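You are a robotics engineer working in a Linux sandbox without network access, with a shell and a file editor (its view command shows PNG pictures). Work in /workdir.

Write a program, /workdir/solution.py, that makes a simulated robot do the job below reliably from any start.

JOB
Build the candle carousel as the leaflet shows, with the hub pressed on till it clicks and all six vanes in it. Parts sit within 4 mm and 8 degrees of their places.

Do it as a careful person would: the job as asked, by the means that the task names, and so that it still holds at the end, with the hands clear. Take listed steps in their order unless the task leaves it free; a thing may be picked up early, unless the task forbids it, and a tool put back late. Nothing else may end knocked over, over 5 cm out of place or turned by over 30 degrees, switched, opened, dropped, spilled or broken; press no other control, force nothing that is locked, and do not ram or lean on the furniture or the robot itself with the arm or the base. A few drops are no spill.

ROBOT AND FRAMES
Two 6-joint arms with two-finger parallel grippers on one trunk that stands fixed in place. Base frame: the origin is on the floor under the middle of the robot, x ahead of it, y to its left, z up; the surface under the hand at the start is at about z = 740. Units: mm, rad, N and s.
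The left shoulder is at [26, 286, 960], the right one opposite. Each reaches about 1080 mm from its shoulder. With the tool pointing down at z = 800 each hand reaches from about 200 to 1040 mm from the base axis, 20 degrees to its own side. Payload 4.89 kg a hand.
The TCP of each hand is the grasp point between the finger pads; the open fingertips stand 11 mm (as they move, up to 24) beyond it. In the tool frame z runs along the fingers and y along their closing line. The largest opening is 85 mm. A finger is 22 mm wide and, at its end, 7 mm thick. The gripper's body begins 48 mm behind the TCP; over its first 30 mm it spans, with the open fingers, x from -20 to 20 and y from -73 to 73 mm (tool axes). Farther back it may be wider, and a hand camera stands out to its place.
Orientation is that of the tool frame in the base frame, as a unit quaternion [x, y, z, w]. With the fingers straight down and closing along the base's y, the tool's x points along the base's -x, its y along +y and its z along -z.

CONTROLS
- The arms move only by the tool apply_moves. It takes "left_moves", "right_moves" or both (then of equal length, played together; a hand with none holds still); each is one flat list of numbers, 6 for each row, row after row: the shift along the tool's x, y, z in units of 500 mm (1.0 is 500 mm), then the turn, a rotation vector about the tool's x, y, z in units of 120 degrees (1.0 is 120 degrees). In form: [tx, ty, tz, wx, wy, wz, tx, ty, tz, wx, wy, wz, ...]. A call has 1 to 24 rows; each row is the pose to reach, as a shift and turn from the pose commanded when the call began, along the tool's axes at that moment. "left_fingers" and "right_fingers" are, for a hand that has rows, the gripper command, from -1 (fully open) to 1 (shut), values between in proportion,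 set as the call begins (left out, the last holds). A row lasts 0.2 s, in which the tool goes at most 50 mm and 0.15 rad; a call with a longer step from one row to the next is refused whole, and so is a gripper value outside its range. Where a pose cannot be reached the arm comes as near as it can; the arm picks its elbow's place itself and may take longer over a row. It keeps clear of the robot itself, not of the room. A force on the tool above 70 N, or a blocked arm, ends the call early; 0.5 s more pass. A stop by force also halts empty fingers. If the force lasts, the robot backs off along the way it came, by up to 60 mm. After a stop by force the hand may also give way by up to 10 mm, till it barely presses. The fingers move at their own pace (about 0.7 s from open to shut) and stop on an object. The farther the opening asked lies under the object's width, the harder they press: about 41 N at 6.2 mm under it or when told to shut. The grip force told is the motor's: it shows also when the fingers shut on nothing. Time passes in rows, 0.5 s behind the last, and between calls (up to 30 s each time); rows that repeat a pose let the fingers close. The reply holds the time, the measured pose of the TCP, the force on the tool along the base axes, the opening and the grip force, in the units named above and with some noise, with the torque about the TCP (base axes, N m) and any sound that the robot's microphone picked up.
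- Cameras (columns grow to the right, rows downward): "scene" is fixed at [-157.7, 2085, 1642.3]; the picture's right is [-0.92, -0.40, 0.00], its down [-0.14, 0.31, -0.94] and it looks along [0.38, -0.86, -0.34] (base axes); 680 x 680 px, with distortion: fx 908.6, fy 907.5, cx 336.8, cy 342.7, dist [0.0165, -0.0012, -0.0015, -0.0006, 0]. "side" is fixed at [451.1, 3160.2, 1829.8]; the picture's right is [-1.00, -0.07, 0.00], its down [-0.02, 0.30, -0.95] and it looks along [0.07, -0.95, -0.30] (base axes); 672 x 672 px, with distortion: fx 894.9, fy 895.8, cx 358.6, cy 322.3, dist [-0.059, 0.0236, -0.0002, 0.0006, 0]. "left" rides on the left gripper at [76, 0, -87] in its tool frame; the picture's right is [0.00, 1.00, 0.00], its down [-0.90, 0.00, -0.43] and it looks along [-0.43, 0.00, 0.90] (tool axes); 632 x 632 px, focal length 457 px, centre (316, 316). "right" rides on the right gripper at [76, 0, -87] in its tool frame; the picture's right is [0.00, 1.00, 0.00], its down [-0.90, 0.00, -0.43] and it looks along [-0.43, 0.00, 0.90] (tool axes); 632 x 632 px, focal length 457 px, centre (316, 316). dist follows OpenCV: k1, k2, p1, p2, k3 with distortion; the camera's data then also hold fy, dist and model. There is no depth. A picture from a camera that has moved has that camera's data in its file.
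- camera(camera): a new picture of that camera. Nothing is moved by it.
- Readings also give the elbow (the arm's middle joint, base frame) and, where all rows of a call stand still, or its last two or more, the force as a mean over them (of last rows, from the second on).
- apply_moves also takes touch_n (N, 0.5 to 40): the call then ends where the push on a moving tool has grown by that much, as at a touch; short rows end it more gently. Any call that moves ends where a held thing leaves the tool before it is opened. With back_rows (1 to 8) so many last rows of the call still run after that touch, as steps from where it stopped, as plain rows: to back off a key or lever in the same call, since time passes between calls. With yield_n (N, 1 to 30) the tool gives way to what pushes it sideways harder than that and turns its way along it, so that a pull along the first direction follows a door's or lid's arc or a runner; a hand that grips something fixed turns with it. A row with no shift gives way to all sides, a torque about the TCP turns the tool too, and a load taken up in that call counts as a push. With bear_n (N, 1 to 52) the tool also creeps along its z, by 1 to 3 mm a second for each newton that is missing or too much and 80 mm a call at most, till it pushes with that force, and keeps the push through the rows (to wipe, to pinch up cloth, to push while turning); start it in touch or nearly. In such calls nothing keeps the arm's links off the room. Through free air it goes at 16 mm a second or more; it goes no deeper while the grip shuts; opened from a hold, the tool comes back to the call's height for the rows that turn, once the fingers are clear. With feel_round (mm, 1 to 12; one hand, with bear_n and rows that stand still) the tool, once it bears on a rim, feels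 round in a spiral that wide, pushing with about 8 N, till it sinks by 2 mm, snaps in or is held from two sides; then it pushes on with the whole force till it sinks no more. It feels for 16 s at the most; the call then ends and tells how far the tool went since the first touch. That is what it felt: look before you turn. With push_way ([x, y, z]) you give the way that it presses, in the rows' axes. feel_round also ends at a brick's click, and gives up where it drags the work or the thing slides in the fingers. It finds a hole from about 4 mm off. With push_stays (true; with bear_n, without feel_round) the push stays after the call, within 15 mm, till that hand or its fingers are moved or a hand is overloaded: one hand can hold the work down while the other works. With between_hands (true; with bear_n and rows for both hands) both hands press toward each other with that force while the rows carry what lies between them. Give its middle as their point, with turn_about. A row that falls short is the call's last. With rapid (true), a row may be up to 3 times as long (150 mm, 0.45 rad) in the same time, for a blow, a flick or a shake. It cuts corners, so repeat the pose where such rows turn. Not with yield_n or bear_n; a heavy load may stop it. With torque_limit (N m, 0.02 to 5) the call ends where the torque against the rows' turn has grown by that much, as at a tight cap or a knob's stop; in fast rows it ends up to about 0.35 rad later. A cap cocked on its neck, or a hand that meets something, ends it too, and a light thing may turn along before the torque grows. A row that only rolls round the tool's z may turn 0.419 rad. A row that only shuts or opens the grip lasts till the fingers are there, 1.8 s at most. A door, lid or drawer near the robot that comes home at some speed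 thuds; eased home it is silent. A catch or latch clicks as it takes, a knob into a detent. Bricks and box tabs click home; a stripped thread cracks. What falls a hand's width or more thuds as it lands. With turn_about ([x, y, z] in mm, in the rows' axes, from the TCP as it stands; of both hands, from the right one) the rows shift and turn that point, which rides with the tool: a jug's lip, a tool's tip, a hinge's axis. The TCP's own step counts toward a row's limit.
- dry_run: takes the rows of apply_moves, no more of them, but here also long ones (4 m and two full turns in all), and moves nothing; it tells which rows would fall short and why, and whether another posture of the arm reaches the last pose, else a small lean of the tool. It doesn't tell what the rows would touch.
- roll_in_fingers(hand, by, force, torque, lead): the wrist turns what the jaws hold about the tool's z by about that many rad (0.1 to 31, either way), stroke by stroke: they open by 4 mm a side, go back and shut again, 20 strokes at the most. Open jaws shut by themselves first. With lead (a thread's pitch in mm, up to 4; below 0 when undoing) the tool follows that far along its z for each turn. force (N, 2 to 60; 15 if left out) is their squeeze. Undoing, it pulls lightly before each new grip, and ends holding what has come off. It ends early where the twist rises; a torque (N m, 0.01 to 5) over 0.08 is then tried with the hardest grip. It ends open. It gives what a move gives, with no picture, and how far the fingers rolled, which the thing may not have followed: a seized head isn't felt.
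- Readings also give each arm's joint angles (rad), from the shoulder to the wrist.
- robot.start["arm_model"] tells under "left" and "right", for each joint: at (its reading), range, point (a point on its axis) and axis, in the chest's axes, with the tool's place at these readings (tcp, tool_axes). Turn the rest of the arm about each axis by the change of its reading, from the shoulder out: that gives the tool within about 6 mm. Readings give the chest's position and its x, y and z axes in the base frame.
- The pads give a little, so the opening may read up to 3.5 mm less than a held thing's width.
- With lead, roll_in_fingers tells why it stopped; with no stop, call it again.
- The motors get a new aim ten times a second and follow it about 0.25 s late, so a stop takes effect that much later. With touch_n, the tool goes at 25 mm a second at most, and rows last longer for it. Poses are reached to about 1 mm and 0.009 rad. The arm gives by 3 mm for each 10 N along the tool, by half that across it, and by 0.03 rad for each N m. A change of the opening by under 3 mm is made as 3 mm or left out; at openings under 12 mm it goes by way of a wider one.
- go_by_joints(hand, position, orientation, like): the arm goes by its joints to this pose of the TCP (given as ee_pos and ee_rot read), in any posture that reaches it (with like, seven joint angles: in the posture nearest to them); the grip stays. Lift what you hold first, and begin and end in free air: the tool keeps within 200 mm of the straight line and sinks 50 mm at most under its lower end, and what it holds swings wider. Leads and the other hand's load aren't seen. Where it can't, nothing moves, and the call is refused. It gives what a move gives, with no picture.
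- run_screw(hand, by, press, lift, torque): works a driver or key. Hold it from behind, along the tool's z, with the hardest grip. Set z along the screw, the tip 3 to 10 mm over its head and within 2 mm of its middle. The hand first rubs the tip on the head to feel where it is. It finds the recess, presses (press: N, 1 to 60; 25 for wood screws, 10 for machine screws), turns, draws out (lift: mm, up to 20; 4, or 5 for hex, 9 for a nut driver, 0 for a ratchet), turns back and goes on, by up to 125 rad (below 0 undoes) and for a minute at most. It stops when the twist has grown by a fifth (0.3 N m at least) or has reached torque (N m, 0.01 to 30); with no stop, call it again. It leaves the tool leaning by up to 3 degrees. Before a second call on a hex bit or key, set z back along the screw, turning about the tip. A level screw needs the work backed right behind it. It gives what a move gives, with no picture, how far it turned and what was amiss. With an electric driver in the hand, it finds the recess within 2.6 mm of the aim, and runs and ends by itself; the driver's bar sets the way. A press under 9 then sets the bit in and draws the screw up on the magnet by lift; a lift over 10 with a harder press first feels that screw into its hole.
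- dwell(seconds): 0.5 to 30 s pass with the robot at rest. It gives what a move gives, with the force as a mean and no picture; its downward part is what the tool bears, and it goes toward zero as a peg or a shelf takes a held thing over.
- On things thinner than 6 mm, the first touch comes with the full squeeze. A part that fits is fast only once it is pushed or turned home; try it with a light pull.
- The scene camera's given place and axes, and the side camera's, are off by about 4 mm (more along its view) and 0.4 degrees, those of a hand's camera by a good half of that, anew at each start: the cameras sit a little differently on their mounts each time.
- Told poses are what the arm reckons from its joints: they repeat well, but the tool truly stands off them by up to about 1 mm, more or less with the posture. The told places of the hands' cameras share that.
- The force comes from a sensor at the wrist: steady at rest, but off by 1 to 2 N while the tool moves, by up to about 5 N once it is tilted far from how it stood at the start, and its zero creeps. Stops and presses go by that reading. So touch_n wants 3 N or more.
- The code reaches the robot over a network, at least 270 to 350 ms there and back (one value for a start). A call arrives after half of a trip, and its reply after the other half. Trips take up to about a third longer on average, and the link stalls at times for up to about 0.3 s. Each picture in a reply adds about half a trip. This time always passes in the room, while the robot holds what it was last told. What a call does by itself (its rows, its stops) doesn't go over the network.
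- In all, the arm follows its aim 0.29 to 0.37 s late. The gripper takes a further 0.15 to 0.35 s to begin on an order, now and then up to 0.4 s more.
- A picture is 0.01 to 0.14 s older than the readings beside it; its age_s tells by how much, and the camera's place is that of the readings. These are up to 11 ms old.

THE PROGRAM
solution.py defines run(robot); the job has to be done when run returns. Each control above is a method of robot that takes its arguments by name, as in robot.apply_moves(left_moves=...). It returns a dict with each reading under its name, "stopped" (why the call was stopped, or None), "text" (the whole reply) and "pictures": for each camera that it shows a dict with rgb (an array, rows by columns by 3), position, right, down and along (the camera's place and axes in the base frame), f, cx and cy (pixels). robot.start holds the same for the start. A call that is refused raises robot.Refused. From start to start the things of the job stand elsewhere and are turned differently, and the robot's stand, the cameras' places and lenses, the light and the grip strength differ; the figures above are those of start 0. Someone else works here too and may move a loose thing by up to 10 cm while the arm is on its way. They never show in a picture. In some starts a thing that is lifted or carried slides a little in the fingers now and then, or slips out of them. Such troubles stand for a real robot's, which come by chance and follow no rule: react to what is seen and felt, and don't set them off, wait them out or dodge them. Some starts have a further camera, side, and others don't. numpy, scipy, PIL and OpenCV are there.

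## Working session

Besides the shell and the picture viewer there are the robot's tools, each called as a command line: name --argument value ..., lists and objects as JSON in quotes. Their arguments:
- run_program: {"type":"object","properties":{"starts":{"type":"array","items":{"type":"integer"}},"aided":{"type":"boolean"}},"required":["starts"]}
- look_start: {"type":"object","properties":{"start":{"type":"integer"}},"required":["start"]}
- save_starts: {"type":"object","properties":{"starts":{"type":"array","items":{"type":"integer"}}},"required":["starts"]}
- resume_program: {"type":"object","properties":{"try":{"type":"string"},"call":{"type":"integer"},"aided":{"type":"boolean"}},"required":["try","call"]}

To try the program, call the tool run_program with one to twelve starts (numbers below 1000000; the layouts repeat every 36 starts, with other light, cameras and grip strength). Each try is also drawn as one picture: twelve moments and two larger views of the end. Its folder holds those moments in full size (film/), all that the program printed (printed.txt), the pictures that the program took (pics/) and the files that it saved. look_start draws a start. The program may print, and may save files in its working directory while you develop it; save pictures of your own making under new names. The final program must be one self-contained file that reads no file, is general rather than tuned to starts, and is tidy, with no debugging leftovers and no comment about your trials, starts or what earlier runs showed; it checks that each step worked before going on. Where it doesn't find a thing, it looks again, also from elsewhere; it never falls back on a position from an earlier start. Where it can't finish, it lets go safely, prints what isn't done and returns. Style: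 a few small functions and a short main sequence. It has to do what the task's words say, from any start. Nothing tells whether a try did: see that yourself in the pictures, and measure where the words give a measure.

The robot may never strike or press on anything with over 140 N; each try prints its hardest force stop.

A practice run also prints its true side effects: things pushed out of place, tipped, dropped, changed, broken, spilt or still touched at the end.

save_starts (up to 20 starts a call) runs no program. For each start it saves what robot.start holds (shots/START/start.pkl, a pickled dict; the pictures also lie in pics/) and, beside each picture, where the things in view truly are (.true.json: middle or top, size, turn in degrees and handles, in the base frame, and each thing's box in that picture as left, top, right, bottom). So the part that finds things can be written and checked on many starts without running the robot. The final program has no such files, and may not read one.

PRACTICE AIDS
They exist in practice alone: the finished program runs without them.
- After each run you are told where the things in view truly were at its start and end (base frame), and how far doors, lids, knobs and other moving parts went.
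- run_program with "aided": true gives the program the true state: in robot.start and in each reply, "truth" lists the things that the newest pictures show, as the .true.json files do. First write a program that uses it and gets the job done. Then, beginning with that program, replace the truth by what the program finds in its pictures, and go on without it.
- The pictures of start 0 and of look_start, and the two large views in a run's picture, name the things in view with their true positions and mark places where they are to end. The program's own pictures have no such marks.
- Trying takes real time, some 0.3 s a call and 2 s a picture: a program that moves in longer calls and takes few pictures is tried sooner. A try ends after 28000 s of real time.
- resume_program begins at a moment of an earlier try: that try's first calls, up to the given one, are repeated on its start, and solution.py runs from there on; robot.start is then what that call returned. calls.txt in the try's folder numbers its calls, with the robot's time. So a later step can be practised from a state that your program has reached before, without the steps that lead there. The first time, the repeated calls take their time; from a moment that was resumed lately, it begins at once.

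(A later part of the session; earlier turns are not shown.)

View /workdir/v/m.png

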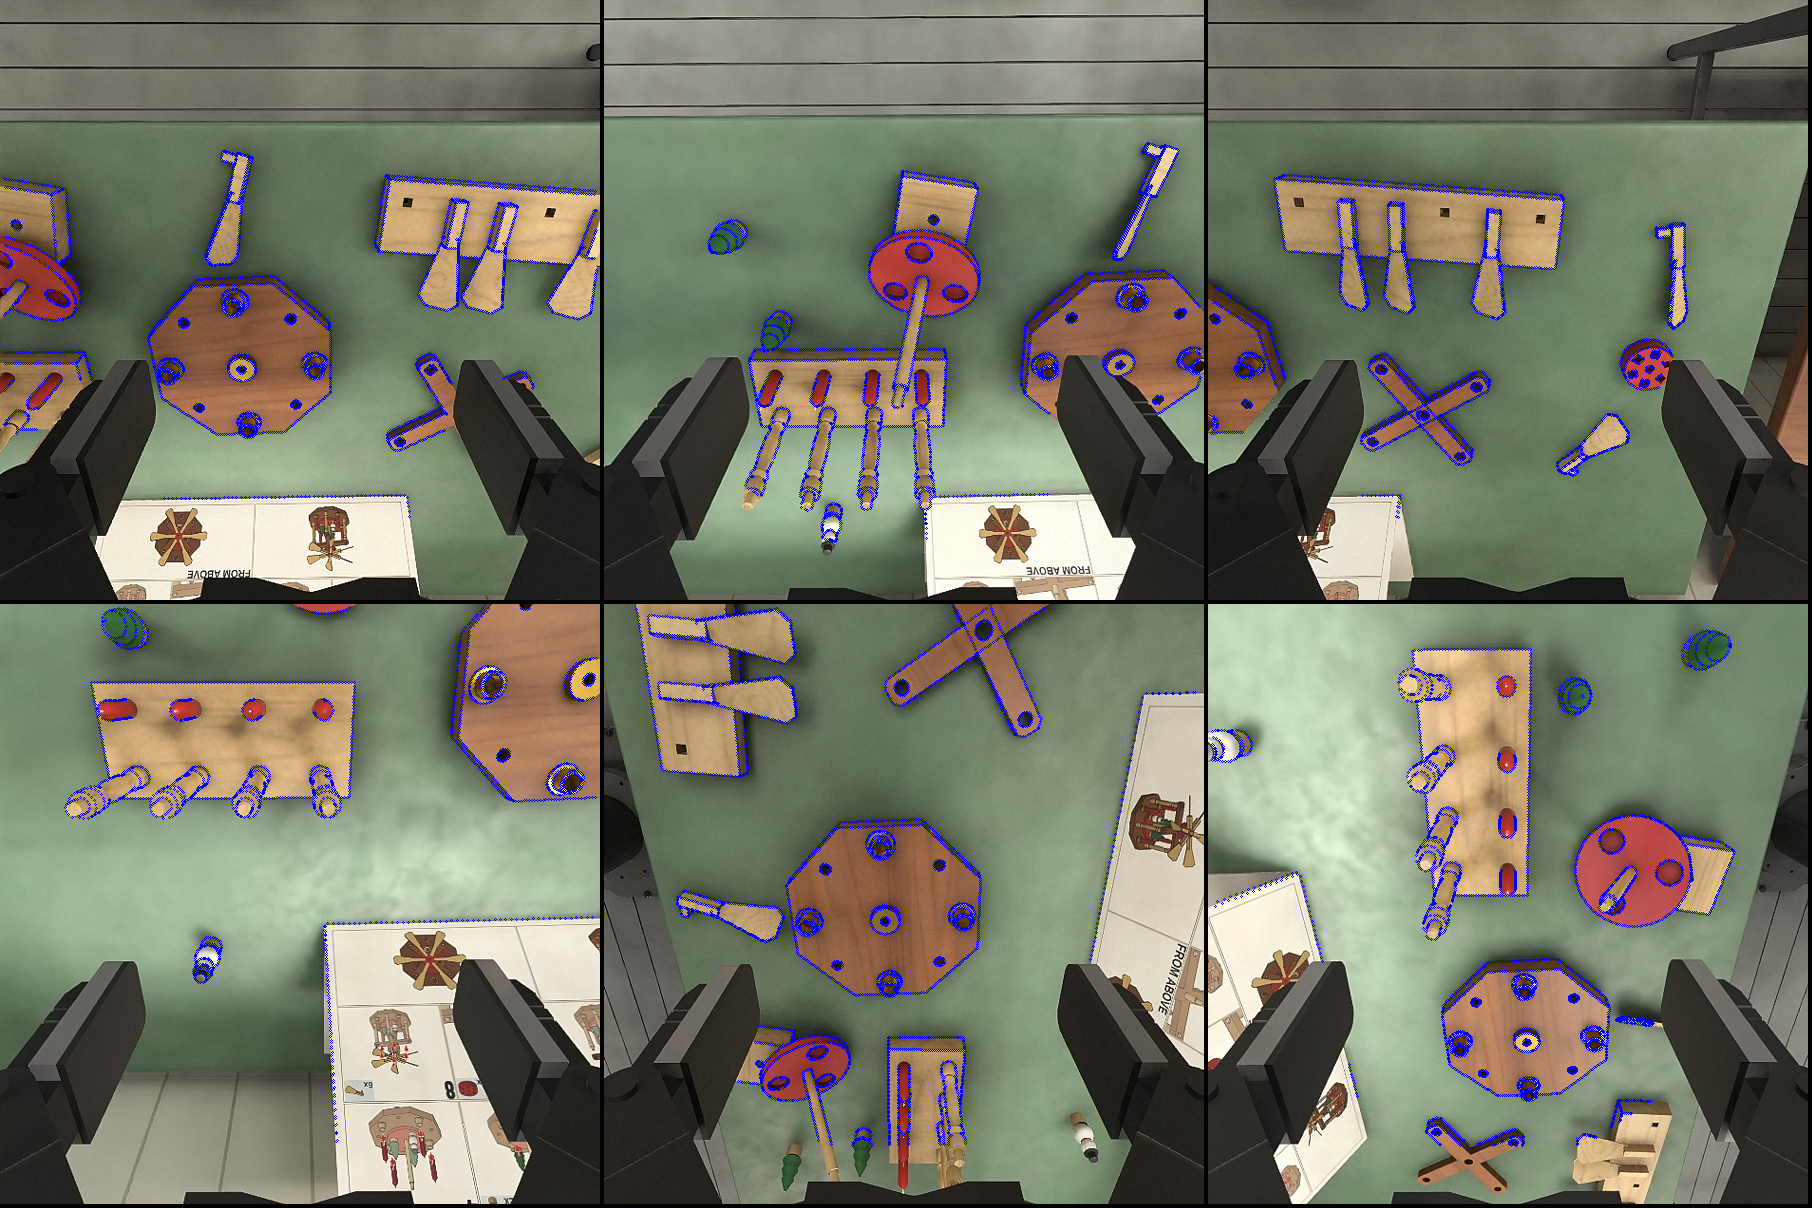

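```bash
cd /workdir && ls && wc -l src/*.py
```

```text
__pycache__
build.sh
cal005.npy
calib0.py
dev.py
dev_solution.py
dims.py
explib.py
fits.py
mont.py
montage.py
opt.json
pics
rect.py
runs
shots
solution.py
src
start0
t_colour.py
t_dbg.py
t_find.py
t_lab.py
t_leaf.py
t_models.py
t_plan.py
t_show.py
v
wrap.py
   71 src/a_geom.py
  201 src/b_shapes.py
  225 src/c_vision.py
  158 src/d_search.py
  141 src/e_robot.py
  169 src/f_plan.py
  177 src/g_work.py
 1142 total
```

```bash
cd /workdir && cat src/a_geom.py src/b_shapes.py src/c_vision.py
```

```text
"""Builds the candle carousel: turntable, figures, candles, posts, yoke, hub and vanes.

The parts are found by colour and fitted by their edges in the hand cameras. Each one is gripped in a way that
suits both where it lies and where it goes, measured again in the fingers, lowered by touch and then checked.
Lengths are in mm, forces in N; poses are 4 x 4 matrices in the robot's base frame.
"""
import collections
import functools
import itertools

import cv2
import numpy as np
from scipy.spatial import ConvexHull, cKDTree
from scipy.spatial.transform import Rotation

TABLE = 740.0
UP = np.array([0.0, 0.0, 1.0])
SIDES = ("left", "right")
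inv, norm = np.linalg.inv, np.linalg.norm
random = np.random.default_rng(0)


# ---------------------------------------------------------------- poses

def pose(position=(0, 0, 0), axes=np.eye(3)):
    matrix = np.eye(4)
    matrix[:3, :3], matrix[:3, 3] = axes, position
    return matrix


def shift(x=0.0, y=0.0, z=0.0):
    return pose((x, y, z))


def turn(axis, degrees):
    i, j = {"x": (1, 2), "y": (2, 0), "z": (0, 1)}[axis]
    matrix, cos, sin = np.eye(4), np.cos(np.radians(degrees)), np.sin(np.radians(degrees))
    matrix[i, i], matrix[i, j], matrix[j, i], matrix[j, j] = cos, -sin, sin, cos
    return matrix


def twist(step):
    """The pose of a shift followed by a rotation vector."""
    return pose(step[:3], Rotation.from_rotvec(step[3:]).as_matrix())


def untwist(matrix):
    return np.r_[matrix[:3, 3], Rotation.from_matrix(matrix[:3, :3]).as_rotvec()]


def apply(matrix, points):
    return np.asarray(points) @ matrix[:3, :3].T + matrix[:3, 3]


def unit(vectors):
    return vectors / (norm(vectors, axis=-1, keepdims=True) + 1e-9)


def heading(vector):
    return np.degrees(np.arctan2(vector[1], vector[0]))


def angle(a, b):
    return np.degrees(np.arccos(np.clip(unit(a) @ unit(b), -1, 1)))


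def around(count, radius, first=0.0):
    """Poses evenly spread on a circle, their x axes pointing outward."""
    return [turn("z", first + 360 * i / count) @ shift(radius) for i in range(count)]


# ---------------------------------------------------------------- shapes of the parts

# Shades of each colour: the logarithms of red over green, blue over green and brightness, less those of the table.
SHADES = {
    "table": [(0, 0, 0), (0.05, 0.04, 0.4), (0, 0, -0.7), (-0.07, -0.05, -0.2)],
    "green": [(-0.42, -0.3, -0.55), (-0.25, -0.18, -0.3)],
    "red": [(1.15, 0.08, -0.3), (0.7, 0.13, 0.1), (0.48, 0.14, 0.25), (1.0, -0.1, -0.5)],
    "wood": [(0.33, -0.18, 0.1), (0.26, -0.07, 0.4), (0.37, -0.3, -0.4)],
    "brown": [(0.55, -0.14, -0.1), (0.43, -0.03, 0.1), (0.58, -0.3, -0.6)],
    "brass": [(0.42, -0.6, -0.1), (0.65, -1.2, -0.8)],
    "white": [(0.17, 0.14, 0.5), (0.2, 0.08, 0.6)],
    "black": [(0.15, 0.15, -0.6), (0.2, 0.1, -1.6)],
}
COLOURS = list(SHADES)
UNKNOWN = len(COLOURS)


def level(outline, z, at=np.eye(4)):
    return apply(at, np.c_[outline, np.full(len(outline), z)])


def circle(radius, count=None, first=0.0):
    count = count or (24 if radius < 16 else 64)
    angles = np.radians(first) + np.arange(count) * 2 * np.pi / count
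    return radius * np.c_[np.cos(angles), np.sin(angles)]


def oblong(x0, x1, y0, y1):
    return np.array([[x0, y0], [x1, y0], [x1, y1], [x0, y1]], float)


def square(half):
    return oblong(-half, half, -half, half)


def lathe(colour, profile, at=np.eye(4)):
    """A turned piece from (radius, height) pairs."""
    count = len(circle(max(radius for radius, _ in profile)))
    return colour, np.array([level(circle(radius, count), z, at) for radius, z in profile])


def prism(colour, outline, z0, z1, at=np.eye(4)):
    return colour, np.array([level(outline, z0, at), level(outline, z1, at)])


def mirrored(half):
    """A closed outline from its half below the x axis."""
    return np.array(half + [(x, -y) for x, y in reversed(half)], float)


def mixed(rows):
    """The rows in an order in which any first few are an even sample of them all."""
    return rows[np.argsort(np.arange(len(rows)) * 0.618034 % 1)]


Solid = collections.namedtuple("Solid", "planes corners centre radius")


class Shape:
    """Pieces, each a colour and a stack of outlines, and the rims of the holes in them."""

    def __init__(self, pieces, holes=(), spacing=2.5):
        self.solids, edges, skin = [], [], []
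        for colour, rings in pieces:
            faces = self.face_normals(rings)
            after = np.roll(rings, -1, axis=1)
            edges += [self.sample(rings, after, faces[:-1], faces[1:], spacing),
                      self.sample(rings[:-1], rings[1:], faces[1:-1], np.roll(faces[1:-1], 1, axis=1), spacing)]
            skin.append(self.cover(rings, faces, COLOURS.index(colour), 1.4 * spacing))
            self.solids += [self.convex(np.vstack(pair)) for pair in zip(rings, rings[1:])
                            if norm(pair[0].mean(0) - pair[1].mean(0)) > 0.9]
        for rim in holes:
            faces = np.tile(UP, (len(rim), 1))
            edges.append(self.sample(rim, np.roll(rim, -1, axis=0), faces, -faces, 0.6 * spacing))
        self.edges, self.skin = mixed(np.vstack(edges)), mixed(np.vstack(skin))
        self.points, self.colours = self.skin[:, :3], self.skin[:, 6].astype(int)
        self.corners = np.vstack([solid.corners for solid in self.solids])
        self.centre = (self.corners.min(0) + self.corners.max(0)) / 2
        self.radius = norm(self.corners - self.centre, axis=1).max()

    def distance(self, points):
        """How far each point is from the shape, negative inside; beside an edge it comes out a little short."""
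        return np.min([(points @ planes[:, :3].T + planes[:, 3]).max(1) for planes, *_ in self.solids], axis=0)

    @staticmethod
    def face_normals(rings):
        after = np.roll(rings, -1, axis=1)
        walls = unit(np.cross(after[1:] - rings[:-1], rings[1:] - after[:-1]))
        cap = np.broadcast_to(unit(rings[-1].mean(0) - rings[0].mean(0)), rings[:1].shape)
        return np.vstack([-cap, walls, cap])

    @staticmethod
    def sample(starts, ends, faces, others, spacing):
        """Rows of point, direction and the normals of the two faces that meet there."""
        starts, ends, faces, others = (a.reshape(-1, 3) for a in (starts, ends, faces, others))
        total = np.r_[0, np.cumsum(norm(ends - starts, axis=1))]
        places = np.arange(spacing / 2, total[-1], spacing)
        i = np.searchsorted(total, places) - 1
        along = unit(ends - starts)[i]
        return np.hstack([starts[i] + along * (places - total[i])[:, None], along, faces[i], others[i]])

    @staticmethod
    def cover(rings, faces, colour, spacing):
        """Rows of point, normal and colour all over the surface."""
        ends = np.broadcast_to(rings.mean(1, keepdims=True), rings.shape)
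        rings = np.vstack([ends[:1], rings, ends[-1:]])
        after, rows = np.roll(rings, -1, axis=1), []
        across = int(norm(after - rings, axis=2).max() / spacing) + 2
        for k in range(len(rings) - 1):
            along = int(norm(rings[k + 1] - rings[k], axis=1).max() / spacing) + 2
            s, t = np.meshgrid(np.linspace(0, 1, 2 * across)[:-1], np.linspace(0, 1, 2 * along))
            s, t = s.reshape(-1, 1, 1), t.reshape(-1, 1, 1)
            points = (1 - t) * ((1 - s) * rings[k] + s * after[k]) + t * ((1 - s) * rings[k + 1] + s * after[k + 1])
            rows.append(np.dstack([points, np.broadcast_to(faces[k], points.shape)]).reshape(-1, 6))
        rows = random.permutation(np.vstack(rows))
        rows = rows[np.unique(np.round(rows[:, :3] / spacing), axis=0, return_index=True)[1]]
        return np.c_[rows, np.full(len(rows), colour)]

    @staticmethod
    def convex(corners):
        centre = corners.mean(0)
        planes = np.unique(ConvexHull(corners).equations.round(4), axis=0)
        return Solid(planes, corners, centre, norm(corners - centre, axis=1).max())


CUPS, POST_HOLES, POCKETS, SOCKETS = around(4, 80), around(4, 80, 45), around(3, 36), around(6, 20)
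RACK_SLOTS = [shift(x, y) for x in (-28, 28) for y in (-82.5, -27.5, 27.5, 82.5)]
TRAY_SLOTS = [turn("z", yaw) @ shift(-15, y) for yaw in (0, 180) for y in range(-115, 116, 46)]
ALONG_X, ALONG_Y = (pose(axes=np.roll(np.eye(3), i, axis=0)) for i in (1, 2))
FOOT = lathe("wood", [(10.2, 0), (11, 0.8), (11, 15)])
YOKE_BAR = mirrored([(-93, -7), (-88, -12), (88, -12), (93, -7)])

SHAPES = {
    "base": Shape(
        [prism("brown", square(20), 0, 8), prism("brown", circle(106, 8, 22.5), 8, 28),
         lathe("brass", [(15, 28), (15, 36)])]
        + [lathe("brass", [(13.7, 28), (13.7, 29.7), (9.8, 29.7), (9.8, 44)], at) for at in CUPS],
        [level(circle(4.4), 36)] + [level(circle(7.4), 44, at) for at in CUPS]
        + [level(circle(5.4), 28, at) for at in POST_HOLES]),
    "turntable": Shape(
        [lathe("wood", [(3, 0), (4, 1), (4, 24.5)]), lathe("red", [(55, 24.5), (55, 34.5)]),
         lathe("wood", [(6, 34.5), (6, 158), (4, 158), (4, 173), (3, 174)])],
        [level(circle(12), 34.5, at) for at in POCKETS]),
    "snowman": Shape(
        [FOOT, lathe("white", [(6.5, 15), (10.8, 19), (12.8, 24), (12.8, 29), (10.8, 34), (6.5, 38), (8.8, 41.5),
                               (9.5, 45.5), (8.8, 49.5), (6, 53.5)]),
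         lathe("black", [(9.5, 53.5), (9.5, 55), (6, 55), (6, 65)])]),
    "tree": Shape([FOOT, lathe("green", [(14, 19), (8.5, 33), (12, 33), (6.3, 46), (9, 46), (0.8, 64)])]),
    "candle": Shape([lathe("red", [(6.2, 0), (7, 0.8), (7, 61.5), (1.5, 69)])]),
    "post": Shape(
        [lathe("wood", [(4, 0), (5, 1), (5, 14), (9, 14), (9, 27.5), (6, 32), (8.5, 37), (6.5, 43), (8.1, 60),
                        (8.1, 83), (6.5, 100), (8.5, 106), (6, 111), (9, 115.5), (9, 129), (5, 129), (5, 142),
                        (4, 143)])]),
    "yoke": Shape(
        [prism("brown", YOKE_BAR, 0, 12, turn("z", yaw)) for yaw in (0, 90)],
        [level(circle(7), 12)] + [level(circle(6.05), 12, at) for at in CUPS]),
    "hub": Shape(
        [lathe("red", [(29, 0), (29, 18)])],
        [level(circle(4.2), 18)] + [level(square(4.3), 18, at) for at in SOCKETS]),
    "vane": Shape(
        [prism("wood", oblong(-6, 38, -6, 6), 0, 12), prism("wood", square(4), -14, 0),
         prism("wood", mirrored([(30, -7), (95, -20), (104, -12)]), -1.2, 1.2, shift(z=6) @ turn("x", 35))],
        spacing=2.0),
    "rack": Shape([prism("wood", oblong(-48, 48, -110, 110), 0, 22)]),
    "tray": Shape([prism("wood", oblong(-35, 35, -135, 135), 0, 22)]),
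    "block": Shape([prism("wood", square(35), 0, 28)], [level(circle(4.4), 28)]),
    "leaflet": Shape([prism("white", oblong(0, 297, -210, 210), -8, 0, turn("y", -60))], spacing=6.0),
}

MOUNT = shift(75.7, 0, -87.4) @ turn("y", -25.49) @ turn("z", 90)


def fingertip(gap):
    """How far the fingertips stand beyond the tool's point."""
    return np.sqrt(57.15 ** 2 - (gap / 2 - 5.3) ** 2) - 32.75


@functools.cache
def gripper(gap):
    """The fingers and the palm in the tool's frame."""
    y, z = gap / 2, fingertip(gap)
    back = [(y + 7, z - 37), (y + 14.5, z - 37), (y + 14.5, z - 7), (y + 7, z - 7)]
    links = [(10, -92), (65, -92), (65 + y / 4, -70), (y + 32, z - 45), (y + 17, z - 37), (y + 1, z - 37), (10, -48)]
    finger = [(oblong(y, y + 7, z - 37, z), 11), (back, 9), (links, 19)]
    return Shape([prism("black", oblong(-40, 40, -100, -48), -20, 20, ALONG_X)]
                 + [prism("black", edge, -half, half, turn("z", yaw) @ ALONG_X) for edge, half in finger for yaw in (0, 180)],
                 spacing=6.0)


@functools.cache
def crate(shape):
    """The box around a shape."""
    (x0, y0, z0), (x1, y1, z1) = shape.corners.min(0), shape.corners.max(0)
    return Shape([prism("wood", oblong(x0, x1, y0, y1), z0, z1)], spacing=8.0)


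HOUSING = Shape([prism("black", circle(42, 8), -250, -99), prism("black", oblong(-57, -20, -19, 19), -120, -81),
                 prism("black", [(-82, 68), (-93, 100), (-116, 92), (-128, 30), (-114, 30)], -17, 17, ALONG_Y)],
                spacing=8.0)


# ---------------------------------------------------------------- seeing

class Thing:
    """Something on the table as last seen. It rides along with its holder: another thing, or a hand."""

    def __init__(self, kind, at, shape=None):
        self.kind, self.shape, self.holder, self.local, self.done = kind, shape or SHAPES[kind], None, at, False

    @property
    def at(self):
        return self.holder.at @ self.local if self.holder else self.local

    @at.setter
    def at(self, at):
        self.local = inv(self.holder.at) @ at if self.holder else at

    @property
    def centre(self):
        return apply(self.at, self.shape.centre)

    @property
    def points(self):
        return apply(self.at, self.shape.points)

    def distance(self, points):
        return self.shape.distance(apply(inv(self.at), points))

    def pass_to(self, holder):
        at, self.holder = self.at, holder
        self.at = at


class View:
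    """A picture of a hand's camera."""

    def __init__(self, picture, hand):
        self.hand, self.rgb, self.gap = hand, picture["rgb"], round(hand.gap)
        self.told = pose(picture["position"], np.c_[picture["right"], picture["down"], picture["along"]])
        self.focal, self.middle = picture["f"], np.array([picture["cx"], picture["cy"]]) - 0.5
        mix = np.float32([[0.33, 0.33, 0.33], [0.9, -0.9, 0], [0.3, 0.3, -0.6]])
        self.channels = cv2.GaussianBlur(cv2.transform(self.rgb.astype(np.float32), mix), (0, 0), 0.7)
        self.labels = label_colours(self.rgb)
        self.labels[self.silhouette(Thing("fingers", self.told @ inv(MOUNT), gripper(self.gap)))] = UNKNOWN

    @property
    def camera(self):
        return self.told @ self.hand.mount_error

    @property
    def matrix(self):
        lens = np.array([[self.focal, 0, self.middle[0]], [0, self.focal, self.middle[1]], [0, 0, 1]])
        return lens @ inv(self.camera)[:3]

    def project(self, points):
        matrix = self.matrix
        scaled = points @ matrix[:, :3].T + matrix[:, 3]
        return scaled[..., :2] / np.maximum(scaled[..., 2:], 1)

    def silhouette(self, thing):
        mask = np.zeros(self.rgb.shape[:2], np.uint8)
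        for solid in thing.shape.solids:
            corners = apply(thing.at, solid.corners)
            if apply(inv(self.camera), corners)[:, 2].min() > 1:
                cv2.fillConvexPoly(mask, cv2.convexHull(self.project(corners).round().astype(np.int32)), 1)
        return cv2.dilate(mask, np.ones((5, 5))) > 0

    def label_at(self, points):
        pixels = self.project(points).round().astype(int)
        inside = ((pixels > 3) & (pixels < np.array(self.labels.shape[::-1]) - 4)).all(1)
        return np.where(inside, self.labels[pixels[:, 1] * inside, pixels[:, 0] * inside], UNKNOWN)

    def sees(self, points, things, itself=None):
        """Which of the points are in the picture and hidden neither by the fingers nor by the things."""
        seen, eye = self.label_at(points) != UNKNOWN, self.camera[:3, 3]
        for thing in things:
            i, back = np.flatnonzero(seen), inv(thing.at)
            seen[i] = ~hidden(thing.shape, apply(back, eye), apply(back, points[i]), thing is itself)
        return seen


def label_colours(rgb):
    """The number of the nearest colour for each pixel, after balancing the picture on the green of the table."""
    red, green, blue = np.log(cv2.pyrDown(rgb).reshape(-1, 3).T + np.float32(4))
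    tones = np.c_[red - green, blue - green, (red + green + blue) / 3]
    table = tones[(abs(red + blue - 2 * green + 0.38) < 0.15) & (abs(red - blue - 0.05) < 0.25) & (green > 4)]
    tones -= np.median(np.vstack([table[::10], np.tile([-0.14, -0.22, 4.75], (50, 1))]), axis=0)
    weights = np.float32([1, 1, 0.13])
    shades = np.vstack(list(SHADES.values()), dtype=np.float32) * weights
    nearest = np.argmax((tones * weights) @ shades.T - (shades ** 2).sum(1) / 2, axis=1)
    labels = np.repeat(np.arange(UNKNOWN, dtype=np.uint8), [len(each) for each in SHADES.values()])[nearest]
    return cv2.resize(labels.reshape((len(rgb) + 1) // 2, -1), rgb.shape[1::-1], interpolation=cv2.INTER_NEAREST)


def passes(rays, centre, radius):
    """Which rays from the origin come within the radius of the centre."""
    t = np.clip(rays @ centre / (rays * rays).sum(1), 0, 1)
    return norm(rays * t[:, None] - centre, axis=1) < radius


def hidden(shape, eye, points, own):
    """Which points the shape hides from the eye; its own points count as hidden only from well inside it."""
    rays, result = points - eye, np.zeros(len(points), bool)
    if not passes(rays, shape.centre - eye, shape.radius + 1).any():
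        return result
    for planes, _, centre, radius in shape.solids:
        i = np.flatnonzero(passes(rays, centre - eye, radius + 1) & ~result)
        height = planes[:, :3] @ eye + planes[:, 3] + (0.2 if own else -0.3)
        rate = rays[i] @ planes[:, :3].T + 1e-9
        t = -height / rate
        result[i] = np.where(rate < 0, t, 0).max(1) < np.minimum(np.where(rate > 0, t, 1).min(1), 0.995)
    return result


def outline(thing, view, others, most=260):
    """Points and directions, in the thing's frame, of its visible creases and silhouette."""
    edges = thing.shape.edges
    toward = unit(apply(inv(thing.at), view.camera[:3, 3]) - edges[:, :3])
    first, second = (edges[:, 6:9] * toward).sum(1), (edges[:, 9:] * toward).sum(1)
    crease = (edges[:, 6:9] * edges[:, 9:]).sum(1) < 0.5
    edges = edges[(first * second < 0) | (crease & (first > 0))][:3 * most]
    edges = edges[view.sees(apply(thing.at, edges[:, :3]), others + [thing], thing)][:most]
    return edges[:, :3], edges[:, 3:6]


def edge_peaks(view, pixels, normals, reach, count=4):
    """Offsets and strengths of the clearest edges that cross each normal within reach."""
    steps = np.arange(-reach - 1.5, reach + 1.6, 0.5)
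    along = normals[:, ::-1] * [1, -1]
    profile = 0
    for side in (-1.5, 0, 1.5):
        grid = ((pixels + side * along)[:, None] + normals[:, None] * steps[:, None]).astype(np.float32)
        profile = profile + cv2.remap(view.channels, grid, None, cv2.INTER_CUBIC, borderMode=cv2.BORDER_REPLICATE) / 3
    slope = norm(profile[:, 4:] - profile[:, :-4], axis=2)
    before, peak, after = slope[:, :-2], slope[:, 1:-1], slope[:, 2:]
    offsets = steps[3:-3] + 0.25 * (before - after) / np.minimum(before - 2 * peak + after, -1e-6)
    contrast = peak / (profile[:, 3:-3, 0] + 30)
    strong = np.clip(3 * peak / (cv2.dilate(peak, np.ones((1, 15))) + 1e-6) - 1, 0, 1)
    strength = np.where((peak > before) & (peak >= after), strong * contrast ** 2 / (contrast ** 2 + 0.07 ** 2), 0)
    best = np.argsort(-strength, axis=1)[:, :count]
    return np.clip(np.take_along_axis(offsets, best, 1), -reach, reach), np.take_along_axis(strength, best, 1)


def measure(thing, view, edges, frame, reach):
    """Edge peaks beside the outline, and how it moves with a twist of the thing in the frame or of the camera."""
    points = apply(thing.at, edges[0])
    pixels, camera = view.project(points), view.camera
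    along = unit(view.project(points + 0.1 * edges[1] @ thing.at[:3, :3].T) - pixels)
    normals = along[:, ::-1] * [1, -1]
    local = apply(inv(camera), points)
    pull = np.c_[normals, -(normals * local[:, :2]).sum(1) / local[:, 2]] * view.focal / local[:, 2:]
    inside = pull @ camera[:3, :3].T @ frame[:3, :3]
    by_thing = np.c_[inside, np.cross(apply(inv(frame), points), inside)]
    return (*edge_peaks(view, pixels, normals, reach), by_thing, -np.c_[pull, np.cross(local, pull)])


def solve(offsets, strengths, jacobian, spread, done, reach, noise=1.5):
    """The step that best lays an outline on the edge peaks; `done` was already stepped away from the prior."""
    def kernel(steps, width):
        return strengths * np.exp(-0.5 * ((offsets - (steps @ jacobian.T)[..., None]) / width) ** 2)

    information = jacobian.T @ jacobian / len(jacobian) / (reach / 2.5) ** 2 + np.diag(spread ** -2.0)
    steps = random.multivariate_normal(np.zeros(len(spread)), inv(information), 300 if reach > 5 else 1)
    steps[0] = 0
    steps = steps[np.argsort(-kernel(steps, max(reach / 6, 1)).max(2).sum(1))[:5]]
    for width in np.geomspace(max(reach / 4, 1.2), 0.7, 8):
        weights = kernel(steps, width)
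        weights /= weights.sum(2, keepdims=True) + 0.15
        scale = (noise * width / 0.7) ** -2
        steps = np.array([np.linalg.solve(scale * (jacobian.T * w.sum(1)) @ jacobian + np.diag(spread ** -2.0),
                                          scale * jacobian.T @ (w * offsets).sum(1) - done / spread ** 2)
                          for w in weights])
    merits = kernel(steps, 0.9).max(2).sum(1) - 2 * (((steps + done) / spread) ** 2).sum(1)
    best = np.argmax(merits)
    return steps[best], kernel(steps[best], 0.9).max(1)


def fit(thing, views, others, spread, frame=None, reach=12):
    """Moves the thing onto its edges, within the spread (mm and degrees, in the frame). Returns the share matched."""
    spread, done, matched = np.r_[spread[:3], np.radians(spread[3:])], np.zeros(6), np.zeros(1)
    frame = pose(thing.centre) if frame is None else frame
    for reach in (reach, 4, 3):
        outlines = [(view, outline(thing, view, others)) for view in views]
        data = [measure(thing, view, edges, frame, reach) for view, edges in outlines if len(edges[0]) > 8]
        if not data:
            return 0.0
        offsets, strengths, jacobian, _ = map(np.vstack, zip(*data))
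        step, matched = solve(offsets, strengths, jacobian, spread, done, reach)
        thing.at, done = frame @ twist(step) @ inv(frame) @ thing.at, done + step
    return matched.mean()


def colour_share(thing, views, others):
    """The share of the thing's visible skin that has its colours in the pictures."""
    skin = thing.shape.skin[:240]
    points, normals, hits = apply(thing.at, skin[:, :3]), skin[:, 3:6] @ thing.at[:3, :3].T, [np.zeros(2)]
    for view in views:
        i = np.flatnonzero((unit(view.camera[:3, 3] - points) * normals).sum(1) > 0.4)
        i = i[view.sees(points[i], others + [thing], thing)]
        hits.append(view.label_at(points[i]) == skin[i, 6])
    return np.concatenate(hits).mean()


def calibrate(hands, things, views):
    """Finds how each camera sits on its hand, together with the places of flat things that several views show."""
    spread = np.r_[np.tile([2.5, 2.5, 2.5, 0.005, 0.005, 0.005], len(hands)), np.tile([5, 5, 0.1], len(things))]
    done = np.zeros(len(spread))
    for reach in (14, 10, 6, 4, 3):
        data = []
        for (k, thing), view in itertools.product(enumerate(things), views):
            edges = outline(thing, view, [other for other in things if other is not thing], 120)
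            if len(edges[0]) > 8:
                offsets, strengths, by_thing, by_camera = measure(thing, view, edges, pose(thing.centre), reach)
                jacobian = np.zeros((len(offsets), len(spread)))
                jacobian[:, 6 * hands.index(view.hand) + np.arange(6)] = by_camera
                jacobian[:, 6 * len(hands) + 3 * k + np.arange(3)] = by_thing[:, [0, 1, 5]]
                data.append((offsets, strengths, jacobian))
        step, matched = solve(*map(np.vstack, zip(*data)), spread, done, reach)
        for hand, change in zip(hands, step[:6 * len(hands)].reshape(-1, 6)):
            hand.mount_error = hand.mount_error @ twist(change)
        for thing, (x, y, yaw) in zip(things, step[6 * len(hands):].reshape(-1, 3)):
            thing.at = pose(thing.centre) @ twist([x, y, 0, 0, 0, yaw]) @ pose(-thing.centre) @ thing.at
        done += step
    return matched.mean()
```

```bash
cd /workdir && cat src/d_search.py src/e_robot.py
```

```text
# ---------------------------------------------------------------- searching

CELL, STENCIL_TOP = 4.0, 100
WHOLE_TABLE, FAR_SIDE = ((340, -700), (1130, 720)), ((850, -400), (1150, 400))
# How many there are, the least match that counts as seen, the turn after which one looks the same, the roll and
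# pitch in which it can rest if it is not upright, and the heights over the table at which it can rest.
Kind = collections.namedtuple("Kind", "count least period rests floors", defaults=[(), (0,)])
LYING = [(0, 90)]
KINDS = {
    "leaflet": Kind(1, 0.1, 360), "base": Kind(1, 0.18, 90), "rack": Kind(1, 0.18, 180), "tray": Kind(1, 0.18, 180),
    "yoke": Kind(1, 0.22, 90), "turntable": Kind(1, 0.4, 120, [(0, 25), (0, 110)], (0, 8)),
    "block": Kind(1, 0.4, 90), "hub": Kind(1, 0.4, 60), "candle": Kind(4, 0.4, 1, LYING),
    "post": Kind(4, 0.28, 1, LYING), "snowman": Kind(1, 0.28, 1, LYING), "tree": Kind(2, 0.28, 1, LYING),
    "vane": Kind(6, 0.4, 360, [(-81, -5), (-44, 8), (0, 7), (92, -6), (124, 0), (163, 0)], (0, 11)),
}
LOOK_ALIKES = {"base": around(8, 0)[:2], "turntable": around(18, 0)[:6], "hub": around(18, 0)[:3],
               "vane": [np.eye(4), shift(z=12) @ turn("x", 180)]}
SLOTS = {"candle": ("rack", [shift(z=6) @ at for at in RACK_SLOTS]),
         "post": ("rack", [shift(z=8) @ at for at in RACK_SLOTS]),
         "vane": ("tray", [shift(z=22) @ at @ turn("x", -3) for at in TRAY_SLOTS])}


def stances(kind):
    """The poses in which a thing of this kind can rest on the floor z = 0, its centre over the origin."""
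    shape = SHAPES[kind]
    for roll, pitch in [(0, 0)] * (kind != "vane") + list(KINDS[kind].rests):
        at = turn("y", pitch) @ turn("x", roll)
        at = shift(*-apply(at, shape.centre)[:2], -apply(at, shape.corners)[:, 2].min()) @ at
        span = 40 if kind == "leaflet" else 360 if roll or pitch else KINDS[kind].period
        yield at, np.arange(-span / 2, span / 2, min(15, 450 / shape.radius))


def stencil(shape, at):
    """Points on a resting shape that vote for their colour, and points around it that vote against it."""
    points = np.c_[apply(at, shape.points), shape.colours][shape.skin[:, 3:6] @ at[2, :3] > -0.3]
    low = points[points[:, 2] < STENCIL_TOP]
    beside = mixed(np.vstack([low[:400] + [x, y, 0, 0] for x, y in circle(9, 12)]))
    on, off = low[:90], beside[cKDTree(points[:, :2]).query(beside[:, :2])[0] > 5][:60]
    votes = np.vstack([on, off])
    return votes[:, :3], votes[:, 3].astype(int), np.repeat([1 / len(on), -1 / len(off)], [len(on), len(off)])


def unexplained(view, things):
    """The view's colours, unknown wherever they belong to one of the things."""
    labels = view.labels.copy()
    for thing in things:
        own = np.isin(np.arange(UNKNOWN + 1), thing.shape.colours) | (thing.kind == "leaflet")
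        labels[view.silhouette(thing) & own[labels]] = UNKNOWN
    return labels


def colour_volume(views, things, corner, size, colours):
    """For each colour and each cell of a box, the share of the views that show this colour there."""
    volume, known = np.zeros((len(colours), *size), np.float32), np.full(size, 0.4, np.float32)
    for view in views:
        labels, matrix = unexplained(view, things), view.matrix @ pose(corner, CELL * np.eye(3))
        layers = np.dstack([cv2.warpPerspective(
            labels, np.c_[matrix[:, 1], matrix[:, 0], matrix[:, 3] + z * matrix[:, 2]], (size[1], size[0]),
            flags=cv2.INTER_NEAREST | cv2.WARP_INVERSE_MAP, borderValue=UNKNOWN) for z in range(size[2])])
        known += layers != UNKNOWN
        volume += layers == colours[:, None, None, None]
    return volume / known


def guesses(kind, views, things, area):
    """Likely poses of a thing of this kind, with its centre in the area (two corners); the likeliest first."""
    shape, found = SHAPES[kind], []
    rests = [(shift(z=floor) @ at, yaws) for at, yaws in stances(kind) for floor in KINDS[kind].floors]
    border, colours = int(shape.radius / CELL) + 5, np.unique(shape.colours)
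    corner = np.r_[np.array(area[0]) - border * CELL, TABLE]
    height = min(max(apply(at, shape.corners)[:, 2].max() for at, _ in rests), STENCIL_TOP)
    size = np.r_[np.subtract(area[1], area[0]) / CELL + 2 * border, height / CELL + 2].astype(int)
    volume = colour_volume(views, things, corner, size, colours)
    for at, yaws in rests:
        points, own, weights = stencil(shape, at)
        own = np.searchsorted(colours, own)
        main = np.bincount(own).argmax()
        layer = cv2.blur(volume[main, :, :, int(np.median(points[own == main, 2]) / CELL)], (3, 3))
        near = cv2.dilate(layer, np.ones((3, 3)), iterations=1 + int(norm(points[own == main, :2].mean(0)) / CELL))
        cells = np.argwhere(near[border:-border, border:-border] > 0.3) + border
        steps = np.array([apply(turn("z", yaw), points) / CELL for yaw in yaws]).round().astype(int)
        offsets = ((own * size[0] + steps[..., 0]) * size[1] + steps[..., 1]) * size[2] + steps[..., 2]
        starts = cells @ [size[1] * size[2], size[2]]
        scores = np.array([volume.ravel()[starts[:, None] + each] @ weights for each in offsets])
        for _ in range(3 * scores.any()):
            i, j = np.unravel_index(scores.argmax(), scores.shape)
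            found.append((scores[i, j], pose(corner + np.r_[cells[j], 0] * CELL) @ turn("z", yaws[i]) @ at))
            scores[np.ix_(abs((yaws - yaws[i] + 180) % 360 - 180) < 50, norm(cells - cells[j], axis=1) < 8)] = 0
    return [at for score, at in sorted(found, key=lambda each: -each[0]) if score > 0.15]


def best_views(thing, views, count=5):
    points = apply(thing.at, thing.shape.points[:40])
    return sorted(views, key=lambda view: -(view.label_at(points) != UNKNOWN).mean()
                  / norm(view.camera[:3, 3] - thing.centre))[:count]


def settle(thing, views, others, spread, frame=None, reach=12):
    """Fits the thing to the views, and tells whether edges and colours then agree well enough."""
    views = best_views(thing, views)
    thing.match = fit(thing, views, others, spread, frame, reach) * colour_share(thing, views, others)
    height = apply(thing.at, thing.shape.corners)[:, 2].min() - TABLE
    if abs(height) < 2.5 and not thing.holder:
        thing.at = shift(z=-height) @ thing.at
    return thing.match >= KINDS[thing.kind].least


def best_fit(kind, poses, views, others, spread):
    """A thing of this kind fitted from each of the poses in turn; the best of them."""
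    things = [Thing(kind, at) for at in poses]
    for thing in things:
        settle(thing, views, others, spread, reach=max(12, 2.4 * spread[0]))
    return max(things, key=lambda thing: thing.match, default=None)


def search(kind, views, things, area):
    """The best fitting thing of this kind that isn't among the things yet, or None."""
    slack, lean = max(5, SHAPES[kind].radius / 14), 6 if KINDS[kind].rests else 0.2
    best = best_fit(kind, guesses(kind, views, things, area)[:6], views, things, (slack, slack, lean, lean, lean, 8))
    if best and kind in LOOK_ALIKES:
        twins = [Thing(kind, best.at @ at) for at in LOOK_ALIKES[kind]]
        sunk = [sum((other.distance(twin.points[:300]) < -2).sum() for other in things) for twin in twins]
        poses = [twin.at for twin, count in zip(twins, sunk) if count < min(sunk) + 4]
        best = best_fit(kind, poses, views, things, (3, 3, lean, lean, lean, 10))
    return best


def of_kind(things, *kinds):
    return [thing for thing in things if thing.kind in kinds]


def fill_slots(kind, views, things):
    """Adds the parts of this kind that stand in the free slots of their holder."""
    name, slots = SLOTS[kind]
    for holder, slot in itertools.product(of_kind(things, name), slots):
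        at = holder.at @ slot
        if all(norm(thing.at[:3, 3] - at[:3, 3]) > 10 for thing in things):
            thing = best_fit(kind, [at], views, things, (1, 1, 0.5, 1.5, 1.5, 1.5))
            LOG.append((kind,'slot',thing.match))
            if thing.match > KINDS[kind].least and len(of_kind(things, kind)) < KINDS[kind].count:
                thing.pass_to(holder)
                things.append(thing)


def take_stock(kinds, views, things, area=WHOLE_TABLE):
    """Adds to the things what is still missing of these kinds and shows in the views."""
    for kind in kinds:
        if kind in SLOTS:
            fill_slots(kind, views, things)
        while len(of_kind(things, kind)) < KINDS[kind].count:
            thing = search(kind, views, things, area)
            LOG.append((kind,'search',thing.match if thing else 0))
            if thing is None or thing.match < KINDS[kind].least:
                break
            things.append(thing)


LOG=[]
# ---------------------------------------------------------------- the arms

DOWN = turn("y", 180)
PAN_AXIS = np.array([60.0, -420, 960])
LOWEST, HIGHEST = np.array([[-100, -60, 14, -75, -65, -170, 35], [100, 105, 158, 75, 65, 170, 235]])


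class Trouble(Exception):
    """A step went otherwise than planned."""


class Hand:
    """An arm with its gripper and camera. The left arm is the right one mirrored.

    A posture holds, in degrees: pan, shoulder, elbow, the tool's lean in and out of the arm's plane, and its roll.
    """

    def __init__(self, side):
        self.side, self.mirror = side, np.diag([1.0, -1 if side == "left" else 1, 1, 1])
        self.mount_error, self.load, self.load_gap = np.eye(4), None, 0

    def read(self, reply):
        self.at = pose(reply[self.side + "_ee_pos"], Rotation.from_quat(reply[self.side + "_ee_rot"]).as_matrix())
        self.gap = reply[self.side + "_finger_gap"]

    @property
    def body(self):
        return [Thing("hand", self.at, shape) for shape in (gripper(round(self.gap)), HOUSING)]

    def downward(self, x, outward, z, yaw=0):
        """The pose with the fingers down, that far out on the hand's own side."""
        return self.mirror @ shift(x, -outward, z) @ turn("z", yaw) @ DOWN @ self.mirror

    def posture(self, at):
        at = self.mirror @ at @ self.mirror
        x, y, z = at[:3, 3] - 242 * at[:3, 2] - PAN_AXIS
        radius = np.sqrt(max(x * x + y * y - 134 ** 2, 1))
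        pan = np.degrees(np.arctan2(y, x) - np.arctan2(134, radius))
        axes = (turn("z", -pan) @ at)[:3, :3]
        lean = np.arctan2(-axes[0, 2], -axes[2, 2])
        out, up = radius - 100 * np.cos(lean), z + 100 * np.sin(lean)
        elbow = np.arccos(min(max((out ** 2 + up ** 2 - 425 ** 2 - 392 ** 2) / (2 * 425 * 392), -1), 1))
        shoulder = np.arctan2(out, up) - np.arctan2(392 * np.sin(elbow), 425 + 392 * np.cos(elbow))
        forward = np.array([np.cos(lean), 0, -np.sin(lean)]) @ axes
        aside, roll = np.arctan2(axes[1, 2], norm(axes[::2, 2])), np.arctan2(forward[1], -forward[0])
        return np.append(pan, np.degrees([shoulder, elbow, lean, aside, roll]))

    def chain(self, posture):
        """The poses of the elbow, the three wrist joints and the tool."""
        pan, shoulder, elbow, lean, aside, roll = posture
        links = [pose(PAN_AXIS) @ turn("z", pan) @ turn("y", shoulder) @ shift(z=425), turn("y", elbow) @ shift(z=392),
                 shift(y=134), turn("y", lean - shoulder - elbow) @ shift(100),
                 turn("x", aside) @ DOWN @ turn("z", roll) @ shift(z=242)]
        return self.mirror @ np.array(list(itertools.accumulate(links, np.matmul))) @ self.mirror

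    def raised(self, at, height):
        """The posture with the tool at that height over the pose, or drawn in if the arm is too short for that."""
        rise = max(height - at[2, 3], 0)
        posture = self.posture(shift(z=rise) @ at)
        return posture if slack(posture) > 4 else self.posture(at) - [0, rise / 14, 0, 0, 0, 0]

    def sweep(self, postures):
        """Tool poses a row apart while the joints go through the postures; it pauses at each of them."""
        poses = []
        for start, end in zip(postures, postures[1:]):
            rough = [self.chain(posture)[-1] for posture in np.linspace(start, end, 6)]
            count = int(5 * max(map(rows_between, rough, rough[1:])) + 0.99)
            poses += [self.chain(posture)[-1] for posture in np.linspace(start, end, count + 1)[1:]]
            poses += poses[-1:] * (count > 0)
        return poses or [self.chain(postures[-1])[-1]]


def slack(posture):
    """How many degrees the posture stays within the limits of the joints."""
    angles = np.append(posture, posture[1] + posture[2] - posture[3])
    return min((angles - LOWEST).min(), (HIGHEST - angles).min())


def rows_between(start, end, step=45):
    move = untwist(inv(start) @ end)
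    return max(norm(move[:3]) / step, norm(move[3:]) / 0.135)


def line(start, end, step=45):
    """Tool poses a row apart on the straight way to the end."""
    count, move = int(rows_between(start, end, step)) + 1, untwist(inv(start) @ end)
    return [start @ twist(move * (i + 1) / count) for i in range(count)]


class Bench:
    """The robot, and what it knows of the things on the table."""

    def __init__(self, robot):
        self.robot, self.hands, self.things = robot, [Hand(side) for side in SIDES], []
        self.read(robot.start)

    def read(self, reply):
        self.reply = reply
        for hand in self.hands:
            hand.read(reply)

    def other(self, hand):
        return self.hands[hand is self.hands[0]]

    def around(self, hand, *but):
        """What can be in the way of a hand or of its camera."""
        return [thing for thing in self.things if thing not in but] + self.other(hand).body

    def play(self, paths, gap=None, **options):
        """Runs the hands along their paths together. Returns why it was stopped, or None."""
        count = max(map(len, paths.values()))
        for first in range(0, count, 24):
            for hand, path in paths.items():
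                rows = (path + path[-1:] * count)[first:min(first + 24, count)]
                moves = np.array([untwist(inv(hand.at) @ at) for at in rows]) / np.repeat([500, np.radians(120)], 3)
                options[hand.side + "_moves"] = moves.ravel().tolist()
                if gap is not None:
                    options[hand.side + "_fingers"] = float(np.clip(1 - 2 * gap / 85, -1, 1))
            self.read(self.robot.apply_moves(**options))
            self.check_loads()
            if self.reply["stopped"]:
                break
        return self.reply["stopped"]

    def check_loads(self):
        for hand in self.hands:
            if hand.load and hand.gap < 0.4 * hand.load_gap:
                lost, hand.load = hand.load, None
                self.things.remove(lost)
                raise Trouble(f"the {lost.kind} slipped out of the fingers")

    def move(self, hand, goal, gap=None, step=45, **options):
        """Goes straight to the goal."""
        return self.play({hand: line(hand.at, goal, step)}, gap, **options)

    def look(self, hand):
        view = View(self.robot.camera(camera=hand.side)["pictures"][hand.side], hand)
        hand.at = view.told @ inv(MOUNT)
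        return view
```

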